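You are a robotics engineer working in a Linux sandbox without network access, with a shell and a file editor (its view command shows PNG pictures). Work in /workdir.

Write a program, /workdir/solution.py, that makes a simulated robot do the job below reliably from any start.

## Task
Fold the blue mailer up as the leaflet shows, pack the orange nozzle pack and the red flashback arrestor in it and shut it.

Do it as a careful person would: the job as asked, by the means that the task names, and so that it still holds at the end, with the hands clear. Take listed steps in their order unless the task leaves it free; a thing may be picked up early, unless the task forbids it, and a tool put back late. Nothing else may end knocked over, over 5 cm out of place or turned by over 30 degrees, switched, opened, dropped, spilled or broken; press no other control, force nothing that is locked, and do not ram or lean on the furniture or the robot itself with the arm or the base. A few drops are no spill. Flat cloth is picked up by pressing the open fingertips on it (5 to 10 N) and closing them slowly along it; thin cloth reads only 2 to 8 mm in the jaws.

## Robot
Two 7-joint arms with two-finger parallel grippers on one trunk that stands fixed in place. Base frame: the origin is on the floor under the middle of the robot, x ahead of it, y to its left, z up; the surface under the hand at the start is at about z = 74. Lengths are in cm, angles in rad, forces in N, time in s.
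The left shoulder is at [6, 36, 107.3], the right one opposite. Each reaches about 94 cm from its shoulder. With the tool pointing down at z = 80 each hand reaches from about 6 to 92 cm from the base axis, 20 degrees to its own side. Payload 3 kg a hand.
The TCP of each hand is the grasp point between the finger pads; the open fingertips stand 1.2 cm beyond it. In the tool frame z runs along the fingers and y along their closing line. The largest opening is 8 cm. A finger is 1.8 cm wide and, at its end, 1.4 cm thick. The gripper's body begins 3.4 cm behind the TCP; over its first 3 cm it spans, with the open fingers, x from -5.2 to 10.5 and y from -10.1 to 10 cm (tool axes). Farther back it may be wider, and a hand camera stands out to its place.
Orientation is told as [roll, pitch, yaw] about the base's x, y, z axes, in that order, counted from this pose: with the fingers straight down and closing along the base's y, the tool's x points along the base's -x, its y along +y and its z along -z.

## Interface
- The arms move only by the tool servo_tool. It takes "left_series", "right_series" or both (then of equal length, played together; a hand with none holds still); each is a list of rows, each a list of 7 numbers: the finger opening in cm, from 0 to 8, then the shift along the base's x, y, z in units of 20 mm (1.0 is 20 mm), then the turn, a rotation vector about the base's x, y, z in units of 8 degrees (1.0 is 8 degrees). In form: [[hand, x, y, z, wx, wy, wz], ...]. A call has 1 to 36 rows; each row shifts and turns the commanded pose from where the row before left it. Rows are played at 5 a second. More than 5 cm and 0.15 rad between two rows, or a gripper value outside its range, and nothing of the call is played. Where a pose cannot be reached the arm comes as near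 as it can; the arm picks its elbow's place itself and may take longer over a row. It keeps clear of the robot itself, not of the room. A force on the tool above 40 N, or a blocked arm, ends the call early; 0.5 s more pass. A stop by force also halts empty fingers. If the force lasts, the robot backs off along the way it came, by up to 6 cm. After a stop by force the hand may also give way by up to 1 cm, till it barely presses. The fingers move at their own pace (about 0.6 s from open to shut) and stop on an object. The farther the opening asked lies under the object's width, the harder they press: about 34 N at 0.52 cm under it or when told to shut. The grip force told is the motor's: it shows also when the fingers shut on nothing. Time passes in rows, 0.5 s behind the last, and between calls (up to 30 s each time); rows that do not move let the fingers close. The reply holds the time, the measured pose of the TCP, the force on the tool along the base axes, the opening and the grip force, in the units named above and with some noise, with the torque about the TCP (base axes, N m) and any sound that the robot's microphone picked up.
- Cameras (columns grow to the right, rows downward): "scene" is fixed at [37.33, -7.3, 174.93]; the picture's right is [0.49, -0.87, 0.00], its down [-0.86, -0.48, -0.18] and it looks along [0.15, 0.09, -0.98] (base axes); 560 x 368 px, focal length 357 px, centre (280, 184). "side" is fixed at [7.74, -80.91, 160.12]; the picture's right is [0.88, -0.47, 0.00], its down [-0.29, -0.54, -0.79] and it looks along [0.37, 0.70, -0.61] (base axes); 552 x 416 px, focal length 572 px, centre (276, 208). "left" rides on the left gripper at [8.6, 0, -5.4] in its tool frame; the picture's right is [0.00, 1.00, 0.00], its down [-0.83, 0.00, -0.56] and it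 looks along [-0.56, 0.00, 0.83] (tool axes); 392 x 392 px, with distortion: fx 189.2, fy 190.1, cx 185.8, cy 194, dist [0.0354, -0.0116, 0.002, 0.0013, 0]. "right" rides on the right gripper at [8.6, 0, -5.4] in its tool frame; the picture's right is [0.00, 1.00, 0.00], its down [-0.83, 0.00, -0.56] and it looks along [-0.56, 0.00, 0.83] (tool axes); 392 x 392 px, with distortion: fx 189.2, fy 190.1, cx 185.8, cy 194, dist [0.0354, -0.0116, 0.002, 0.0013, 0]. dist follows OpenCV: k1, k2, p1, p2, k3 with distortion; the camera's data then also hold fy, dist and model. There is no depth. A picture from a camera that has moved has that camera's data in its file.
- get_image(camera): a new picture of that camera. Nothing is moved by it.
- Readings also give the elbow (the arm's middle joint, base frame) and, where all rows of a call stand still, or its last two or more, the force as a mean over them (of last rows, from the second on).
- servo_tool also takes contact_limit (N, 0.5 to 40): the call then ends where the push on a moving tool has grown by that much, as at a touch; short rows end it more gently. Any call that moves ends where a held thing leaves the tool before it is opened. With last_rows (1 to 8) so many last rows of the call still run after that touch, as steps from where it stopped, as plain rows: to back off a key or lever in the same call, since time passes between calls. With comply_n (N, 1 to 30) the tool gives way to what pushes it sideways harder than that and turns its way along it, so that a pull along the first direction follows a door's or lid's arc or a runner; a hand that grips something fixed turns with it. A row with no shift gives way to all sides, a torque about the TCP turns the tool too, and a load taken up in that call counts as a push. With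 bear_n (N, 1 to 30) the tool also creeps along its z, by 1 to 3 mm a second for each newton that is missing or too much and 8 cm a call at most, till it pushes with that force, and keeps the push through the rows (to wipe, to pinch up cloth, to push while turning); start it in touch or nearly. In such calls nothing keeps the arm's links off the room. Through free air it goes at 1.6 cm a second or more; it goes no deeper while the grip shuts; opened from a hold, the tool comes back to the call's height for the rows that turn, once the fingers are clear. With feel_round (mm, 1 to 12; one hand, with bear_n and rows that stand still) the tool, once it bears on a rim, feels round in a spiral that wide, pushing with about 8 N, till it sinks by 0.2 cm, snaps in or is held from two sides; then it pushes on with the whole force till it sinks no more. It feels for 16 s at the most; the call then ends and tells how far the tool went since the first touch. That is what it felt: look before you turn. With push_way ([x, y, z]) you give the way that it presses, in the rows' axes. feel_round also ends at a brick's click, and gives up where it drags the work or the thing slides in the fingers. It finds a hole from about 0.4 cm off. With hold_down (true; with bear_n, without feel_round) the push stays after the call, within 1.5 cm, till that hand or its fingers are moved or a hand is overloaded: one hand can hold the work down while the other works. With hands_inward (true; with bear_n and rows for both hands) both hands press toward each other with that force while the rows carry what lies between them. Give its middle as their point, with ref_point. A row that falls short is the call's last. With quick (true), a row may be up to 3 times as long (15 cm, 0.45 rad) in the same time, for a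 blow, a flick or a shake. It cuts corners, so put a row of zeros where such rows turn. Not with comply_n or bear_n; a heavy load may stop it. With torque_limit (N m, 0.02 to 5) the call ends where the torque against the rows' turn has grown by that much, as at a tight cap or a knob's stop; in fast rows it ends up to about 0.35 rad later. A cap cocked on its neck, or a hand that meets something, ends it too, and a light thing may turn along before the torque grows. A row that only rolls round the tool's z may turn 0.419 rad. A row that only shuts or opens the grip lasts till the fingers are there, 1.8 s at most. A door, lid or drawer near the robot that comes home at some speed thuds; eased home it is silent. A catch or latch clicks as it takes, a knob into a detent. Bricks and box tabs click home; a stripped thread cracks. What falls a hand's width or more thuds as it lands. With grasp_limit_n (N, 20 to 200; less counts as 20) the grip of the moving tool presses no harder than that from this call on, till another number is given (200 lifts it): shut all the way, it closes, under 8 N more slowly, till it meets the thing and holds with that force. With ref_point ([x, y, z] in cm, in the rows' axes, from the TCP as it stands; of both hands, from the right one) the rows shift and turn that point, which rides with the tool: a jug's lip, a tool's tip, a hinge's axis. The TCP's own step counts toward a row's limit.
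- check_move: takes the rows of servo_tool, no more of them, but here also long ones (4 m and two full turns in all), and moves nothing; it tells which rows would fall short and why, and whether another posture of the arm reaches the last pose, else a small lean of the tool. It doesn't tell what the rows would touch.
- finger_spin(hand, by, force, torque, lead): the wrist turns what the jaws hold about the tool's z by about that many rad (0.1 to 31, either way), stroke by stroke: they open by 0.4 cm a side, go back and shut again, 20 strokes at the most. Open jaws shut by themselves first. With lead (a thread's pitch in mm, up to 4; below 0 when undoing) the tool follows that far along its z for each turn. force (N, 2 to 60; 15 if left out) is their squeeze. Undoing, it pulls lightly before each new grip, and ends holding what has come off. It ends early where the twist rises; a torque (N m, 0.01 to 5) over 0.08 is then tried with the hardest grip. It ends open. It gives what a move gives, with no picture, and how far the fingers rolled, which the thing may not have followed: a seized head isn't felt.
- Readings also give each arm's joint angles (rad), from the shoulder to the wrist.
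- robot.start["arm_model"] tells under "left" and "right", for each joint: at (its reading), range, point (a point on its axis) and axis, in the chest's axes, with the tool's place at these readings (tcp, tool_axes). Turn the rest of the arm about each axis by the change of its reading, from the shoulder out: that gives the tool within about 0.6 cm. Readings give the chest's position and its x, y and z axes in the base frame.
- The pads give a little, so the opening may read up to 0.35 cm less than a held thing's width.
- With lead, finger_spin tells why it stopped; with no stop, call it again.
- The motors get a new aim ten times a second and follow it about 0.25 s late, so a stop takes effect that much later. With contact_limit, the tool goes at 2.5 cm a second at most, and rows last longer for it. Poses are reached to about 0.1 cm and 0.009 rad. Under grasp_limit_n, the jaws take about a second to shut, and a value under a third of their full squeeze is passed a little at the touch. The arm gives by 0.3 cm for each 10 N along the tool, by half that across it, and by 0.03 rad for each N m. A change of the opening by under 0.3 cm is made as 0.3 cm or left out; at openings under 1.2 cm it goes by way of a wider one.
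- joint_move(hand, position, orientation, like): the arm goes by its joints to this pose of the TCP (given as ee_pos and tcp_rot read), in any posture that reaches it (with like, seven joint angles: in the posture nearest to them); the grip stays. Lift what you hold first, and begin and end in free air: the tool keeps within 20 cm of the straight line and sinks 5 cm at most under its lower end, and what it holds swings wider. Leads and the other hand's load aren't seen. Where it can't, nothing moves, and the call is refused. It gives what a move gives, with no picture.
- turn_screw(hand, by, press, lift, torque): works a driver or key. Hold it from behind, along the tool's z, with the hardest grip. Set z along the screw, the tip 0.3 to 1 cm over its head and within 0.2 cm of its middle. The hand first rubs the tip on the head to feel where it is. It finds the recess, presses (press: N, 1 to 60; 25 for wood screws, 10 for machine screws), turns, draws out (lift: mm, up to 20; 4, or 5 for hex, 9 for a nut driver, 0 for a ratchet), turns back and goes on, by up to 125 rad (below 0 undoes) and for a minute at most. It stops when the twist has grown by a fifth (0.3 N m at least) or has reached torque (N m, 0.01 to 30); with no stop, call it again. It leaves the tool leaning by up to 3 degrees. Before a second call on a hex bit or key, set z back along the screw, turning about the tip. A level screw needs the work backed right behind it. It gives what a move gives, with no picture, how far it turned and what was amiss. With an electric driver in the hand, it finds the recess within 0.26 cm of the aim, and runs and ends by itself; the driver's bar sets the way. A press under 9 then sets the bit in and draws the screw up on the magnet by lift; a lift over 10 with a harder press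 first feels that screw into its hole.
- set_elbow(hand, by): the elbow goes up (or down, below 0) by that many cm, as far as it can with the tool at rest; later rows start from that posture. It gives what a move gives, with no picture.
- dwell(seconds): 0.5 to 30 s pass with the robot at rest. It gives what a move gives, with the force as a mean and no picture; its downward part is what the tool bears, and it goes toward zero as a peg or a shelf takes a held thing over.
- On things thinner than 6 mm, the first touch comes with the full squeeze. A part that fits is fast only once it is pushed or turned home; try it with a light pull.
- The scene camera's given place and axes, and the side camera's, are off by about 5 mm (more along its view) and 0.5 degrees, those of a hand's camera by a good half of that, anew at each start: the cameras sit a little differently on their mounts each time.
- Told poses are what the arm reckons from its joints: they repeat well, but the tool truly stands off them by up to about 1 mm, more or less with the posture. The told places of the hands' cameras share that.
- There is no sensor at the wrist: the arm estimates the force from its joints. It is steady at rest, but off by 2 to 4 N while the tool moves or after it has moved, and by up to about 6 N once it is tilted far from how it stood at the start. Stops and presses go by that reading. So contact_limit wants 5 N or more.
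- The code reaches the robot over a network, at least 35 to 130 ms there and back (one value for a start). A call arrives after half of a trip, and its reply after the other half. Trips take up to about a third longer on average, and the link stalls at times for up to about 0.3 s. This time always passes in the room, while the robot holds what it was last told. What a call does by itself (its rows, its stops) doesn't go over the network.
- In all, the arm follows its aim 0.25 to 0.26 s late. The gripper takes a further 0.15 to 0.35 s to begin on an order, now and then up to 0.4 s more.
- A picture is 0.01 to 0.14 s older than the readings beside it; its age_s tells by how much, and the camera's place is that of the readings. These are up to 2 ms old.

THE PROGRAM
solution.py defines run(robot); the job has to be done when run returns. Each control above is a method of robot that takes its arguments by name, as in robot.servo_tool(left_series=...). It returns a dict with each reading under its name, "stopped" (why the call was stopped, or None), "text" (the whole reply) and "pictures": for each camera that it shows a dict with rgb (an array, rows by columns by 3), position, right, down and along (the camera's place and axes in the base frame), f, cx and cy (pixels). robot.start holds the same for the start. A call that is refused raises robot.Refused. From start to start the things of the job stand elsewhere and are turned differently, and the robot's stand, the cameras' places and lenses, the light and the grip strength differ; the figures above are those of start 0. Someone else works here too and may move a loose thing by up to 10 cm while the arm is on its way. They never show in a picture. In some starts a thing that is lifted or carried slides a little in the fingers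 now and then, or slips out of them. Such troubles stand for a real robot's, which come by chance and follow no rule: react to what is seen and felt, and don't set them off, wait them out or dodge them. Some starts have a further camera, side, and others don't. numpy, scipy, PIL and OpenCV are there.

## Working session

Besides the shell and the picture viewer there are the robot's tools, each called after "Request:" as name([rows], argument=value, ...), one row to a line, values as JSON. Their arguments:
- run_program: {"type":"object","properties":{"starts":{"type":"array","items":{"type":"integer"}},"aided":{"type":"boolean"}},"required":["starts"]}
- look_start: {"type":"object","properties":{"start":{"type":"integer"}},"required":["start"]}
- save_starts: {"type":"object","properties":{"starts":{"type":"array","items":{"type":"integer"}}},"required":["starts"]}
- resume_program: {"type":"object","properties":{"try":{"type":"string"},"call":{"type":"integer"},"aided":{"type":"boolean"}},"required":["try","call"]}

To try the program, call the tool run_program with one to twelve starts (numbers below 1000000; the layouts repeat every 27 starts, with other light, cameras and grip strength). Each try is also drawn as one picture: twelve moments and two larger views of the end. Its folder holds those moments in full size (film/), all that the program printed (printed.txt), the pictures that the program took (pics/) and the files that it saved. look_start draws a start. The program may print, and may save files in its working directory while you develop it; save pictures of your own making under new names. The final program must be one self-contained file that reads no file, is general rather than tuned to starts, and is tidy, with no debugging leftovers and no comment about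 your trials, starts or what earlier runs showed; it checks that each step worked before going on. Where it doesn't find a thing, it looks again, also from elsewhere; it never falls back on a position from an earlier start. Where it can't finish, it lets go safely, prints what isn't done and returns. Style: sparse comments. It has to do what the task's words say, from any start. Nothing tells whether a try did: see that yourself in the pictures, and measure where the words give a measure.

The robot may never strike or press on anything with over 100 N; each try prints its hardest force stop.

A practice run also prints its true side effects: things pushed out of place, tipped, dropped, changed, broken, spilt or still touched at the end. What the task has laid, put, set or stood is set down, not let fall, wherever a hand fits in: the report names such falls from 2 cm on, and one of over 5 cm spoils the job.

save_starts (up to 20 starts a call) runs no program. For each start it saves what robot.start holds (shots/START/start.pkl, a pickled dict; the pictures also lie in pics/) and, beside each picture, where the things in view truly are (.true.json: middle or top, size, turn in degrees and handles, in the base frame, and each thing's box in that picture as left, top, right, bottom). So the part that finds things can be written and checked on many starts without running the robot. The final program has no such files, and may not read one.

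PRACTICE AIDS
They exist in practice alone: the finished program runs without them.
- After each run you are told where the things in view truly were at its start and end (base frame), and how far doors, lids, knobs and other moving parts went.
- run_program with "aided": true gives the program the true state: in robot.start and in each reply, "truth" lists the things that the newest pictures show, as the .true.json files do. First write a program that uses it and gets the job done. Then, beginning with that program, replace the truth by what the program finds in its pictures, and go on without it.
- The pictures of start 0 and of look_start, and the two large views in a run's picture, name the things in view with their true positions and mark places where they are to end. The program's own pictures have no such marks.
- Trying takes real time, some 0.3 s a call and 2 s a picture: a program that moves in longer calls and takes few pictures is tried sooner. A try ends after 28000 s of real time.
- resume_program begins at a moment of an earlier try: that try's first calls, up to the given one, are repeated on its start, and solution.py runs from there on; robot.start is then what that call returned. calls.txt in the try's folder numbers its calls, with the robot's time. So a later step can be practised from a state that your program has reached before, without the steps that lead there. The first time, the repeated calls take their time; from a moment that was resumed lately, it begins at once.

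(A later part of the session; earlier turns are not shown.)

```bash
cd /workdir; cat dev/job.py
```

```text
Step = namedtuple('Step', 'what act done outcomes')


class Job:
    """Folds, packs and shuts the mailer. A side s names a hand as well; angles are in degrees from flat."""

    def __init__(self, robot):
        self.rig = Rig(robot)
        self.mounts = {s: np.zeros(6) for s in SIDES}
        self.state = dict.fromkeys(POSE + list(PANELS)[1:], 0.0)
        self.loose, self.views, self.locked = [], [], set()

    def plan(self):
        state = self.state
        raised = {'back': 90, 'lid': 57, 'front': 30, ('back ear', LEFT): -41, ('back ear', RIGHT): -41}
        plan = [Step('lift the lid off the table', self.prime_back_wall, lambda: self.lid_slope() > 11, [{'back': 15, 'lid': 15}]),
                Step('fold the back wall up', self.back_wall, lambda: state['back'] > 80 and state['front'] > 18,
                     [raised, {**raised, 'front': 0}, {'back': 40, 'lid': 45}]),
                Step('fold the front wall up', self.front_wall, lambda: state['front'] > 75, [{'front': 83}])]
        for s in SIDES:
            plan.append(Step(f'fold the {HAND[s]} ears in', partial(self.ears, s), lambda s=s: not self.open_ears(s),
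                             [{('front ear', s): 95, ('back ear', s): 95}]))
        for s in SIDES:
            rolled = [{('outer', s): o, ('top', s): t, ('inner', s): i} for o, t, i in ((90, 70, 108), (43, 54, 62), (40, 10, 6))]
            plan.append(Step(f'fold and lock the {HAND[s]} side', partial(self.side, s), lambda s=s: s in self.locked, rolled))
        for item in ITEMS:
            plan.append(Step(f'pack the {item.name}', partial(self.pack, item), lambda item=item: self.packed(item), []))
        return plan + [
            Step('fold the wings and the tuck flap', self.flaps, lambda: state['tuck'] > 48 and min(state['wing', s] for s in SIDES) > 93,
                 [{'lid': 91, 'tuck': 60, ('wing', LEFT): 103, ('wing', RIGHT): 103}, {'tuck': 60}, {'tuck': 60, ('wing', LEFT): 103}]),
            Step('lower the lid', self.lower_lid, lambda: state['lid'] > 122, [{'lid': 131}]),
            Step('shut the lid', self.shut, lambda: state['lid'] > 173, [{'lid': 180, 'tuck': 89}, {'lid': 143}])]

    def achieve(self, step, tries=4):
        self.loose += dict.fromkeys(name for outcome in step.outcomes for name in outcome if name not in self.loose)
        for _ in range(tries):
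            try:
                self.park()
                self.make_room()
                step.act()
            except Trouble:
                self.retreat()
            self.look(step.outcomes)
            if step.done():
                return
        raise Trouble(f'could not {step.what}')

    # Looking

    def park(self, *sides):
        """Takes the hands up beside the mailer, with the elbows turned out."""
        rig = self.rig
        places = {s: (vec(58, rig.origin[1] + 22 * s, 101), upright(s, 10, -15)) for s in sides or SIDES}
        rig.move({s: (*rig.local(place), 8) for s, place in places.items()}, step=4)
        for s, place in places.items():
            rig.settle(s, *place, [0.3 * s, 0.5, -0.3 * s, 2.0, 0, 1.0, 0])

    def view(self, s):
        return View(s, self.rig.robot.get_image(camera=HAND[s])['pictures'][HAND[s]], self.mounts[s])

    def views_from(self, vantage):
        poses = {s: [(vec(-6.4, 20 * s, 29), upright(s, 25)),
                     (vec(6, 24 * s, 27), sideways(-s, -5)),
                     (vec(2, 24 * s, 30), upright(s, 10, -15))][vantage] for s in SIDES}
        self.rig.move({s: (*pose, 8) for s, pose in poses.items()}, step=4, rest=1)
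        return [self.view(s) for s in SIDES]

    def adopt(self, state):
        self.state.update(state)
        self.rig.origin, self.rig.axes = vec(state['x'], state['y'], TABLE), turn('z', state['yaw'])

    def survey(self):
        """Finds the flat blank, and fits the mounts of the hands' cameras to it."""
        ahead = [{**self.state, 'x': 52, 'y': y} for y in (-15, 15)]
        self.views = [View(s, self.rig.robot.start['pictures'][HAND[s]], self.mounts[s]) for s in SIDES]
        for _ in range(3):
            state, share = locate(self.views, ahead, [])
            if share > 0.3:
                self.adopt(state)
            self.views = self.views_from(0) + self.views_from(1)
            mounts = {s: np.zeros(6) for s in SIDES}
            state, share = refine(self.views, locate(self.views, [self.state], [])[0], POSE, mounts)
            if share > 0.75:
                self.mounts = mounts
                self.adopt(state)
                return
            self.views = self.views_from(2)
        raise Trouble('could not find the flat mailer')

    def look(self, outcomes):
        """Fits the mailer to new pictures; `outcomes` are the changes that the last step may have made."""
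        changes = [{name: a for name, a in outcome.items() if name in self.loose} for outcome in outcomes]
        guesses = [{**self.state, **change} for change in changes if change] + [dict(self.state)]
        self.views = []
        for vantage, needed in ((0, 0.6), (2, 0.5), (1, 0.35)):
            self.views += self.views_from(vantage)
            state, share = locate(self.views, guesses, self.loose)
            if share > needed:
                self.adopt(state)
                return
        raise Trouble('could not make out the mailer')

    def has_moved(self, s):
        """Whether the camera of hand s sees the mailer elsewhere; if so, that place is taken over."""
        state, share = locate([self.view(s)], [self.state], [])
        moved = share > 0.4 and np.hypot(state['x'] - self.state['x'], state['y'] - self.state['y']) > 0.8
        if moved:
            self.adopt(state)
        return moved

    def spot(self, item, views):
        """The item's x, y and direction in the mailer's frame, or None."""
        found = [sighting for view in views for sighting in view.sightings(item)]
        if not found:
            return None
        x, y, direction = min(found, key=lambda sighting: sighting[0])[1]
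        p, _ = self.rig.local((vec(x, y, TABLE), np.eye(3)))
        return vec(p[0], p[1], half_turn(direction - self.state['yaw']))

    def find(self, item):
        place = self.spot(item, self.views)
        posts = [(s, x, y * s) for s in (item.side, -item.side) for x, y in ((0, 33), (-8, 22), (8, 42))]
        while place is None:
            if not posts:
                raise Trouble(f'could not find the {item.name}')
            s, x, y = posts.pop(0)
            self.rig.move({s: (vec(x, y, 26), upright(), 8)}, step=4, rest=1)
            place = self.spot(item, [self.view(s)])
        return place

    # Holding and letting go

    def hold_down(self, s, x, y, R, above=12, check=True):
        """Presses the card on the table with the open fingertips."""
        rig = self.rig
        p = vec(x, y, 0.8) - tip(R, 8, vec(0, 0, -1))
        rig.move({s: [(p + vec(0, 0, above), R, 8), (p,)]}, step=4, rest=1)
        if check and self.has_moved(-s):
            raise Trouble('the mailer has moved')
        rig.trim(s)
        rig.move({s: (p - vec(0, 0, 1.1),)}, step=0.3, rest=1)

    def lift_off(self, s, by=12):
        p = self.rig.target(s)[0]
        self.rig.move({s: [(p + vec(0, 0, 1.5),), (p + vec(0, 0, by),)]}, step=3)

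    def draw_back(self, s, by):
        p, R = self.rig.target(s)
        self.rig.move({s: (p - by * R[:, 2],)})

    def grip(self, s, p, R, opening=5):
        """Takes a flap by its faces, coming in along the fingers."""
        rig = self.rig
        before = p - 6 * R[:, 2]
        rig.move({s: [(before + vec(0, 3 * s, 4), R, opening), (before,)]}, step=4, rest=1)
        rig.trim(s)
        rig.move({s: (p,)}, step=1.5)
        self.pinch(s)

    def pinch(self, s):
        self.rig.jaws(s, 0, rest=4)
        if not 0.15 < self.rig.width(s) < 0.8:
            raise Trouble('the fingers have no card between them')

    def retreat(self):
        """Lets go of everything and clears the hands."""
        rig = self.rig
        rig.trim(*SIDES)
        if rig.carrier:
            self.put_back(rig.carrier)
        for s in sorted(SIDES, key=rig.width):
            with suppress(Trouble):
                rig.jaws(s, min(rig.width(s) + 2, 8), rest=4, grasp_limit_n=200)
            with suppress(Trouble):
                self.draw_back(s, 7)
                self.lift_off(s, max(2, 18 - rig.pose(s)[0][2]))

    # Back and front walls

    def prime_back_wall(self):
        """Lifts the lid by the rear edge of its left wing, so that a finger fits under it."""
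        rig = self.rig
        self.hold_down(RIGHT, -4.2, 0, upright(back=22))
        R = turn('z', 25) @ sideways(LEFT, 35)
        corner = tip(R, 0, vec(-0.95, -0.3, -1))

        def at(a, push=None, lift=0.07):
            r = 17.0 - (push or np.interp(a, (0, 20, 40, 66), (0.7, 0.9, 1.2, 2.2)))
            return vec(HALF_X + r * cos(a), 10.4, lift + (r + PIVOT) * sin(a)) - corner, R, 0

        first = max(self.lid_slope() - 2, 0)
        rig.move({LEFT: [(at(first, -1, 14)[0] + vec(-4, 6, 0), R, 0), at(first, -1, 3)]}, step=4)
        for height, step in ((0.6, 1), (0.25, 0.08), (0.09, 0.08)):
            rig.move({LEFT: at(first, -0.7, height)}, step=step, rest=1)
            rig.trim(LEFT)
        rig.move({LEFT: at(first)}, step=0.2)
        rig.move({LEFT: [at(a) for a in steps(first + 2, 66, 4)]}, step=1.2)
        rig.move({LEFT: [at(a) for a in steps(62, 38, 4)] + [at(34, -1.2), (at(34, -1.5)[0] + vec(0, 9, 3),)]}, step=1.5)
        self.lift_off(RIGHT)

    def lid_slope(self):
        return (self.state['back'] + 2 * self.state['lid']) / 3

    @staticmethod
    def on_wing(wall, lid, tilt=0.0):
        """Left hand on the lid's wing, for these angles of the back wall to the floor, and of lid and floor to the table."""
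        p = vec(-HALF_X, 12.6, PIVOT) + 2 * HALF_X * rise(tilt) + WALL * rise(wall + tilt) + 7.3 * rise(lid)
        return p, turn('y', 90 - lid) @ sideways(LEFT, 55)

    def scoop_lid(self):
        """Slides a finger under the left wing, raises the lid with it and shuts the fingers on the wing."""
        rig = self.rig
        R = turn('y', 20) @ sideways(LEFT, 50)

        def at(a):
            opening = np.interp(a, (20, 68), (8, 1.5))
            return self.on_wing(a - 3, a + 3)[0] + vec(0, np.interp(a, (26, 60), (1.7, 0)), 0) - rise(-20) * opening / 2, R, opening

        first = max(self.lid_slope() - 10, 9)
        p, _, opening = at(first)
        rig.move({LEFT: [(p + vec(0, 6.5, 5.5), R, opening), (p + vec(0, 3.5, 0),)]}, rest=1)
        rig.trim(LEFT)
        rig.move({LEFT: (p,)}, step=0.5)
        rig.move({LEFT: [at(a) for a in steps(first, 68, 6)]}, step=0.8)
        self.pinch(LEFT)

    def back_wall(self):
        """Overbends the back wall by the lid; then tilts the floor up from the held front wall, which starts that crease."""
        rig, state = self.rig, self.state
        self.hold_down(RIGHT, -4.2, 0, upright(back=22))
        if state['back'] < 60:
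            self.scoop_lid()
        else:
            self.grip(LEFT, *self.on_wing(state['back'], state['lid']))
        rig.move({LEFT: [self.on_wing(a, min(a + 6, 95)) for a in steps(max(65, state['back']), 135, 6)]}, step=1.2)
        rig.move({LEFT: self.on_wing(164, 95)}, step=0.3, rest=1)
        rig.wait(8)
        rig.move({LEFT: [self.on_wing(a, np.interp(a, (83, 164), (60, 95))) for a in steps(164, 83, 6)]}, step=1.2)
        if state['front'] < 18:
            self.lift_off(RIGHT, 2)
            self.hold_down(RIGHT, -8.6, -2, upright(back=22), above=1.5, check=False)

            def tilt(a, b, **options):
                rig.move({LEFT: [self.on_wing(83, min(60 + t, 80), t) for t in steps(a, b, 5)]}, **options)

            tilt(0, 62, step=1.5, rest=3)
            rig.wait(4)
            tilt(62, 32, step=1.5)
            self.lift_off(RIGHT, 4)
            tilt(32, 0, step=1)
        self.lift_off(RIGHT, 8)
        rig.jaws(LEFT, 3)
        self.draw_back(LEFT, 7)

    def front_wall(self):
        rig = self.rig
        self.hold_down(LEFT, 0.8, 11, upright(back=-5))
        R = turn('y', -25) @ sideways(RIGHT, 44)

        def at(a, r=5.0):
            return vec(-HALF_X, -5.5, PIVOT) + r * rise(180 - a) - 0.15 * rise(90 - a) - tip(R, 0, vec(1, 0, -0.6)), R, 0

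        p = at(13, 7)[0]
        rig.move({RIGHT: [(p + vec(1, 0, 11), R, 0), (p + vec(0, 0, 4),), (p,)]}, step=3, rest=1)
        rig.trim(RIGHT)
        rig.move({RIGHT: [at(a, np.interp(a, (16, 30, 60), (5.6, 5.4, 5.0))) for a in steps(16, 70, 8)]}, step=0.5)
        rig.move({RIGHT: [at(a) for a in steps(78, 134, 8)]}, step=1)
        rig.move({RIGHT: at(150)}, step=0.3, rest=1)
        rig.wait(8)
        rig.move({RIGHT: [at(a) for a in steps(150, 70, 8)] + [(at(70)[0] + vec(-1, -3, 6),)]}, step=1.2)
        self.lift_off(LEFT)

    # Ears

    def open_ears(self, s):
        return [end for end, name in ((-1, 'front ear'), (1, 'back ear')) if self.state[name, s] < 84]

    @staticmethod
    def on_ear(s, end, a):
        """One finger behind the front (end -1) or back (end 1) ear at its angle a; from 90 on, the other backs the wall."""
        R = sideways(s, np.interp(a, (-20, 40), (66, 60)))
        r = np.interp(a, (0, 20, 90, 130), (5.75, 4.4, 3.8, 3.0))
        wall = HALF_X + np.interp(a, (90, 150), (0.4 if end < 0 else 0.2, 0.1))
        pad = wall - r * sin(a) + 0.15 * cos(a) + 1.43 * np.interp(a, (80, 110), (1, 0))
        backing = wall + np.interp(a, (90, 150), (0.9, 0.15))
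        opening = np.interp(a, (50, 80), (0, 1)) * max(backing - pad, 0)
        y = 9.5 + r * cos(a) + 0.15 * sin(a) - np.interp(a, (0, 20), (1.1, 0))
        return vec(end * (pad + opening / 2), s * (y + 1.51), np.interp(a, (-20, 40), (3.7, 3.3))), R, opening

    def ears(self, s):
        rig = self.rig
        self.hold_down(-s, 0, -s * 19, sideways(-s, 30))
        for end in self.open_ears(s):
            at = partial(self.on_ear, s, end)
            first = -46 if end > 0 else -10
            p, R, _ = at(first)
            p = p + vec(end, 0, 0)
            rig.move({s: [(p + vec(0, 7 * s, 8), R, 0), (p + vec(0, 3.5 * s, 1.5),), (p,)]}, step=3, rest=1)
            rig.trim(s)
            rig.move({s: [at(a) for a in steps(first, 165, 10)]}, step=0.6, rest=2)
            rig.wait(3)
            p = at(80)[0]
            rig.move({s: [at(a) for a in steps(165, 80, 10)] + [(p + vec(0, 3 * s, 0),), (p + vec(0, 8 * s, 2.5),)]}, step=1)
        self.lift_off(-s)

    # Side walls

    @staticmethod
    def on_side(outer, curl, along):
        """(y, z) of a point on the inner wall's underside, for the outer wall's angle and the inner wall's angle to it."""
        p = vec(HALF_Y, 0, PIVOT) + WALL * rise(outer) + 0.7 * rise(outer + curl / 2) + along * rise(outer + curl)
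        return (p + 0.15 * rise(outer + curl - 90))[::2]

    @staticmethod
    def finger_at(s, point, out, across, opening=0.0):
        """Pose that puts the spot `across` outward from the middle of the fingers' end at the (y, z) of side s."""
< truncated lines 319-338 >
...e mailer has moved')
        rig.trim(s)
        rig.move({s: [(p + vec(-0.5, 0, 0),), (p, None, 2.5)]}, step=0.8)
        self.pinch(s)

    def raise_side(self, s):
        """The other hand tips the mailer, so that a finger fits under side s; that finger raises it and starts to curl it."""
        rig = self.rig
        held, edge = rig.target(-s), vec(0, -s * HALF_Y, 0)

        def tipped(a):
            return edge + turn('x', s * a) @ (held[0] - edge), turn('x', s * a) @ held[1]

        def under(outer, curl=None):
            point = self.on_side(outer, curl or 0.4 * outer - 3, np.interp(outer, (8, 40), (5.5, 3)))
            return self.finger_at(s, point, 33, -1.43)

        p, R, _ = self.finger_at(s, (24.3, 4.0), 30, -1.43)
        rig.move({s: [(p + vec(0, 0, 12), R, 0), (p + vec(0, 0, 1),), (p,)]}, step=4)
        rig.trim(s)
        rig.move({-s: tipped(12)}, swing=2, rest=1)
        rig.move({s: (p - vec(0, 2.8 * s, 0),)}, step=0.5)
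        rig.move({s: [under(a) for a in (21, 24, 27, 30)], -s: [tipped(a) for a in (9, 6, 3, 0)]}, step=0.5)
        rig.move({s: [under(a) for a in steps(36, 48, 6)]}, step=0.6)
        rig.move({s: [under(a, np.interp(a, (48, 80, 92), (16, 20, 50))) for a in steps(54, 92, 6)]}, step=0.8)

    def raise_curled_side(self, s):
        """Raises a side that has sprung back curled, with the fingers round the curl."""
        rig = self.rig

        def round_it(outer):
            point = vec(HALF_Y, 0, PIVOT) + 4.5 * rise(outer) + 0.15 * rise(outer - 90)
            opening = np.interp(outer, (60, 92), (7.5, 6))
            return self.finger_at(s, point[::2], np.interp(outer, (50, 92), (45, 33)), opening / 2, opening)

        first = np.clip(self.state['outer', s] - 14, 28, 70)
        p, R, opening = round_it(first)
        rig.move({s: [(p + vec(0, 7 * s, 10), R, opening), (p - 6 * R[:, 2],)]}, step=4, rest=1)
        rig.trim(s)
        rig.move({s: [round_it(a) for a in steps(first, 92, 6)]}, step=0.7)

    def lock_side(self, s):
        """Pinches the double wall and presses it down till both tabs click into their slots."""
        rig = self.rig
        astride, heard = partial(self.astride, s), rig.clicks
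        rig.move({s: [astride(3.6, 5), astride(2.8), astride(2.3)]}, step=0.3, rest=1)
        # The tabs drag on the floor; rocking the pinch lifts them along.
        rig.move({s: [astride(1.95, 4), astride(1.6, 8), astride(1.25, 12)]}, step=0.3, swing=2, rest=2)
        rig.jaws(s, 0)
        for _ in range(3):
            rig.move({s: astride(1)[:2]}, swing=2, rest=2)
            if rig.width(s) < 1.1:
                break
            rig.move({s: astride(1.25, 12)[:2]}, swing=2, rest=2)
        for _ in range(4):
            rig.move({s: (astride(1)[0], upright(), 1.5)}, swing=2, rest=4, grasp_limit_n=200)
            if rig.clicks < heard + 2:
                rig.move({s: (astride(1, z=1.73)[0],)}, step=0.3, rest=2)
                rig.jaws(s, 0, rest=6, grasp_limit_n=20)
                rig.jaws(s, 1.5, rest=4, grasp_limit_n=200)
            rig.move({s: (astride(1, z=1.3)[0],)}, step=0.2, rest=2)
            if rig.clicks >= heard + 2:
                fixed = {'front': 90, 'back': 88.5, ('front ear', s): 90, ('back ear', s): 90, ('outer', s): 90, ('top', s): 87, ('inner', s): 93}
                self.state.update(fixed)
                self.loose = [name for name in self.loose if name not in fixed]
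                self.locked.add(s)
                break
        rig.move({s: (astride(1)[0], None, 3)}, rest=3)
        self.lift_off(s, 14)

    def side(self, s):
        rig = self.rig
        curl = self.state['top', s] + self.state['inner', s]
        self.pinch_front(-s)
        if curl < 60:
            self.raise_side(s)
        else:
            self.raise_curled_side(s)
        rig.move({s: [self.backed(s, c) for c in steps(60 if curl < 60 else 100, 137, 7)]}, step=0.4)
        self.lock_side(s)
        rig.jaws(-s, 3, rest=4)
        self.lift_off(-s)

    # Items

    def packed(self, item):
        place = self.spot(item, self.views)
        return place is not None and abs(place[0]) < 4.5 and abs(place[1]) < 7.5

    def make_room(self):
        """Slides items away that lie where the hands have to work."""
        for item in ITEMS:
            place = self.spot(item, self.views)
            if place is None or not -17 < place[0] < 24 or self.packed(item):
                continue
            x, y, direction = place
            nearest = abs(y) - abs(item.length / 2 * sin(direction)) - abs(item.width / 2 * cos(direction))
            if abs(y) < 24.5 if len(self.locked) == 2 else nearest < 26.5:
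                self.slide_away(item, LEFT if y > 0 else RIGHT, place)

    def close_look(self, item, s, pose):
        self.rig.move({s: pose}, step=4, rest=1)
        self.views = [self.view(s)]
        place = self.spot(item, self.views)
        if place is None:
            raise Trouble(f'lost sight of the {item.name}')
        return place

    def slide_away(self, item, s, place):
        rig = self.rig
        x, y, _ = self.close_look(item, s, (vec(place[0] - 3, place[1], 20), upright(), 8))
        R = sideways(s, 25)
        p = vec(x, y - 0.3 * s, 0) - tip(R, 0, vec(0, 0, -1))
        rig.move({s: [(p + vec(0, 3 * s, 16), R, 0), (p + vec(0, 0, 5),)]}, step=3, rest=1)
        rig.move({s: (p + vec(0, 0, 0.8),)}, step=0.3, contact_limit=6)
        rig.move({s: (rig.target(s)[0] + vec(0, 34 * s - y, 0),)}, step=0.8, bear_n=6)
        rig.trim(s)
        self.lift_off(s)
        self.close_look(item, s, (vec(x - 3, 34 * s, 20), upright(), 8))
        self.park(s)

    def take(self, item):
        """Picks an item up with the nearer hand, and returns that hand."""
        rig = self.rig
        place = self.find(item)
        s = LEFT if place[1] > 0 else RIGHT

        def over(place, height):
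            if abs(place[1]) < 23.5:
                raise Trouble(f'the {item.name} lies too near the mailer')
            return vec(place[0], place[1], height), turn('z', place[2]) @ upright(), 8

        for _ in range(4):
            aim = self.close_look(item, s, over(place, 12))
            place = self.close_look(item, s, over(aim, 5))
            if np.hypot(*(place - aim)[:2]) < 0.8 and abs(half_turn(place[2] - aim[2])) < 8:
                break
        rig.trim(s)
        if rig.move({s: over(aim, 1.6)}, step=1, contact_limit=12):
            raise Trouble(f'the fingers came down on the {item.name}')
        rig.jaws(s, 0, rest=6, grasp_limit_n=30)
        rig.carrier = s
        self.check_hold(item)
        return s

    def check_hold(self, item):
        if not 1.5 < self.rig.width(self.rig.carrier) < item.width + 0.6:
            raise Trouble(f'the {item.name} is not held')

    def set_down(self, s, p):
        rig = self.rig
        rig.trim(s)
        if rig.move({s: (p,)}, step=0.8, rest=1, contact_limit=8) and rig.pose(s)[0][2] > p[2] + 2.5:
            raise Trouble('something is in the way')
        rig.carrier = None
        rig.jaws(s, min(rig.width(s) + 1, 8), rest=4, grasp_limit_n=200)
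        self.lift_off(s, 10)

    def put_back(self, s):
        """Sets what the hand still holds down beside the mailer."""
        rig = self.rig
        with suppress(Trouble):
            if rig.width(s) > 1.5 and rig.pose(s)[0][2] > 2:
                self.lift_off(s, max(2, 12 - rig.pose(s)[0][2]))
                rig.move({s: [(vec(4, 32 * s, 12), upright()), (vec(4, 32 * s, 5),)]}, step=2)
                self.set_down(s, vec(4, 32 * s, 1.6))
        rig.carrier = None

    def pack(self, item):
        rig = self.rig
        inside = [self.spot(other, self.views) for other in ITEMS if self.packed(other)]
        s = self.take(item)
        slot = -int(np.copysign(1, inside[0][1])) if inside else s
        R, spot = upright(slot, -13), vec(0.8, 3.5 * slot, 2.45)
        rig.move({s: [(rig.target(s)[0] + vec(0, 0, 9.4),), (vec(-0.5, 23 * s, 12), upright())]}, step=2)
        for _ in range(3):
            self.check_hold(item)
            rig.move({s: (spot + vec(0, 0, 7.5), R)}, step=2, rest=1)
            if not self.has_moved(-s):
                break
        self.check_hold(item)
        self.set_down(s, spot)

    # Wings and tuck flap

    @staticmethod
    def on_lid(lid, p, R, opening=None):
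        """Carries a pose that is given for an upright lid over to a lid at this angle to the table."""
        Q = turn('y', 90 - lid)
        return LID_HINGE + Q @ (p - LID_HINGE), Q @ R, opening

    def wing_grip(self, s, lid, a=0.0, back=0.0):
        Q = turn('z', s * a)
        R = Q @ sideways(-s, -60)
        return self.on_lid(lid, vec(HALF_X, s * LID_Y, 13.0) + Q @ vec(0, 3.9 * s, 0) - back * R[:, 2], R)[:2]

    def tuck_grip(self, s, lid, a=0.0, back=0.0):
        Q = turn('y', -a)
        R = Q @ sideways(s, 62)
        return self.on_lid(lid, LID_HINGE + vec(0, 6.2 * s, LID) + Q @ vec(0, 0, 4.2) - back * R[:, 2], R)[:2]

    def wing_sweep(self, s, lid, a):
        """One fingertip behind the wing at its angle a; from 90 on, the other backs the lid."""
        r = np.interp(a, (20, 90, 130), (4.4, 3.8, 3.0))
        pad = -r * sin(a) + 0.15 * cos(a) + 1.43 * np.interp(a, (80, 110), (1, 0))
        opening = np.interp(a, (50, 80), (0, 1)) * max(np.interp(a, (80, 120), (0.5, 0.15)) - pad, 0)
        p = vec(HALF_X + pad + opening / 2, s * (LID_Y + r * cos(a) + 0.15 * sin(a) + 1.36), 13.6)
        return self.on_lid(lid, p, sideways(-s, -80), opening)

    def fold_tuck(self, s, lid):
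        rig = self.rig
        at, first = partial(self.tuck_grip, s, lid), self.state['tuck']
        self.grip(s, *at(first), 4)
        rig.move({s: [at(a) for a in steps(first, 108, 6)]}, step=1.2, rest=1)
        rig.wait(3)
        rig.move({s: [at(a) for a in steps(108, 60, 7)]})
        rig.jaws(s, 3)
        rig.move({s: [at(60, 6), at(20, 10)]})

    def twist_wing(self, s, lid):
        """Twists the gripped wing to start its crease, and lets it go."""
        rig = self.rig
        rig.move({s: [self.wing_grip(s, lid, a) for a in steps(0, 84, 6)]}, step=1.2, rest=1)
        rig.wait(3)
        rig.move({s: [self.wing_grip(s, lid, a) for a in steps(84, 45, 7)]})
        rig.jaws(s, 3)
        self.draw_back(s, 5.5)

    def squeeze_wing(self, s, lid):
        """Sweeps the wing over and squeezes it flat on the lid, and keeps that hold."""
        rig = self.rig
        p, R, _ = self.wing_sweep(s, lid, 15)
        rig.move({s: [(p + vec(-1, 5 * s, 0), R, 0), (p + vec(0, 3 * s, 0),), (p,)]}, rest=1)
        rig.trim(s)
        rig.move({s: [self.wing_sweep(s, lid, a) for a in steps(15, 160, 10)]}, step=0.6, rest=2)
        rig.move({s: (self.wing_sweep(s, lid, 172)[0], None, 0)}, rest=4)
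        if not 0.45 < rig.width(s) < 1.2:
            raise Trouble('the wing is not folded')

    def free_wing(self, s, lid):
        p, R, _ = self.wing_sweep(s, 90, 172)
        path = [(vec(HALF_X + 0.15 - 0.44 * g, p[1], p[2]), R, g) for g in steps(1.4, 7.4, 0.6)]
        path.append((path[-1][0] + vec(0, 7 * s, 0), R))
        self.rig.move({s: [self.on_lid(lid, *pose) for pose in path]}, step=1)

    def flaps(self):
        """One hand holds the lid by a wing while the other folds; then both bend the lid forward, so that it stands upright."""
        rig, lid = self.rig, self.state['lid']
        flat = [s for s in SIDES if self.state['wing', s] < 25]
        for s in (RIGHT, LEFT):
            if s == LEFT and self.state['tuck'] < 48:
                self.fold_tuck(s, lid)
            if s in flat:
                self.grip(s, *self.wing_grip(s, lid), 4.5 - 0.5 * s)
            else:
                self.squeeze_wing(s, lid)
        for s in flat:
            self.twist_wing(s, lid)
            self.squeeze_wing(s, lid)
        rig.move({s: [self.wing_sweep(s, a, 172)[:2] for a in steps(lid, 116, 6)] for s in SIDES}, step=1, rest=2)
        rig.wait(3)
        rig.move({s: [self.wing_sweep(s, a, 172)[:2] for a in steps(116, 92, 6)] for s in SIDES}, step=1)
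        for s in SIDES:
            self.free_wing(s, 92)

    # Lid

    @staticmethod
    def lid_point(lid, along):
        return LID_HINGE + along * rise(lid) + 0.15 * rise(lid - 90)

    def lower_lid(self):
        """Bends the lid down with a fingertip, so that it stays low enough for one hand to span it and the tuck flap."""
        rig = self.rig
        R = upright(LEFT, 0, -5)

        def at(a):
            return self.lid_point(a, np.interp(a, (90, 150), (10.8, 9))) - R @ vec(0.9, 0, 1.22), R, 0

        first = self.state['lid'] - 19
        p = at(first)[0]
        rig.move({LEFT: [(p + vec(1.5, 6, 10), R, 0), (p + vec(1.5, 0, 5),), (p,)]}, step=3, rest=1)
        rig.trim(LEFT)
        rig.move({LEFT: [at(a) for a in steps(first, 160, 5)]}, step=0.8)
        rig.wait(4)
        rig.move({LEFT: [at(a) for a in steps(160, 110, 6)]}, step=1)
        self.lift_off(LEFT, 8)

    def back_up(self, s):
        """Sets a fingertip behind the back wall, so that the mailer cannot slide away."""
        rig = self.rig
        R = turn('z', -s * 30) @ sideways(s, 65)
        p = vec(HALF_X + 0.2, 6 * s, 4.8) - tip(R, 0, vec(-1, 0, 0))
        rig.move({s: [(p + vec(1.5, 12 * s, 10), R, 0), (p + vec(1.5, 4 * s, 1),), (p + vec(1, 0, 0),)]}, step=3, rest=1)
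        rig.trim(s)
        rig.move({s: (p,)}, step=0.3)

    def shut(self):
        """One finger bears on the lid while the other draws the tuck flap in behind the front wall; then the lid is pressed home."""
        rig = self.rig

        def at(lid, opening=8.0, tilt=None):
            tilt = max(152 - lid, -8) if tilt is None else tilt
            R = turn('y', tilt) @ sideways(LEFT, 15)
            return self.lid_point(lid, 5.8) + vec(0, -3, 0) - rise(-tilt) * opening / 2 - R @ vec(-0.9, 0, 1.22), R, opening

        self.back_up(RIGHT)
        p, R, _ = at(122, 8, 26)
        rig.move({LEFT: [(p - 9 * R[:, 2] + vec(-4, 5, 0), R, 8), (p - 3 * R[:, 2],)]}, step=3, rest=1)
        rig.trim(LEFT)
        rig.move({LEFT: [at(a, 8, 26) for a in steps(122, 145, 4)] + [at(145, 8, a) for a in steps(26, 7, 3)]}, step=0.5)
        rig.move({LEFT: [at(145, g) for g in steps(7.65, 5.55, 0.35)]}, rest=3)
        rig.move({LEFT: [at(a, 5.55) for a in steps(145, 160, 2)]}, rest=1)
        rig.move({LEFT: [at(160, g) for g in steps(5.9, 8, 0.35)]}, rest=2)
        rig.move({LEFT: [at(a) for a in steps(160, 183, 2)]}, rest=3)
        self.lift_off(LEFT, 8)
        p = rig.target(RIGHT)[0]
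        rig.move({RIGHT: [(p + vec(1.5, 0, 0),), (p + vec(1.5, -8, 4),)]})


def run(robot):
    job = Job(robot)
    plan = job.plan()
    try:
        job.survey()
        while plan:
            job.achieve(plan[0])
            plan.pop(0)
    except Trouble as trouble:
        job.retreat()
        print(f'Stopped: {trouble}. Not done: ' + '; '.join(step.what for step in plan) + '.')
```

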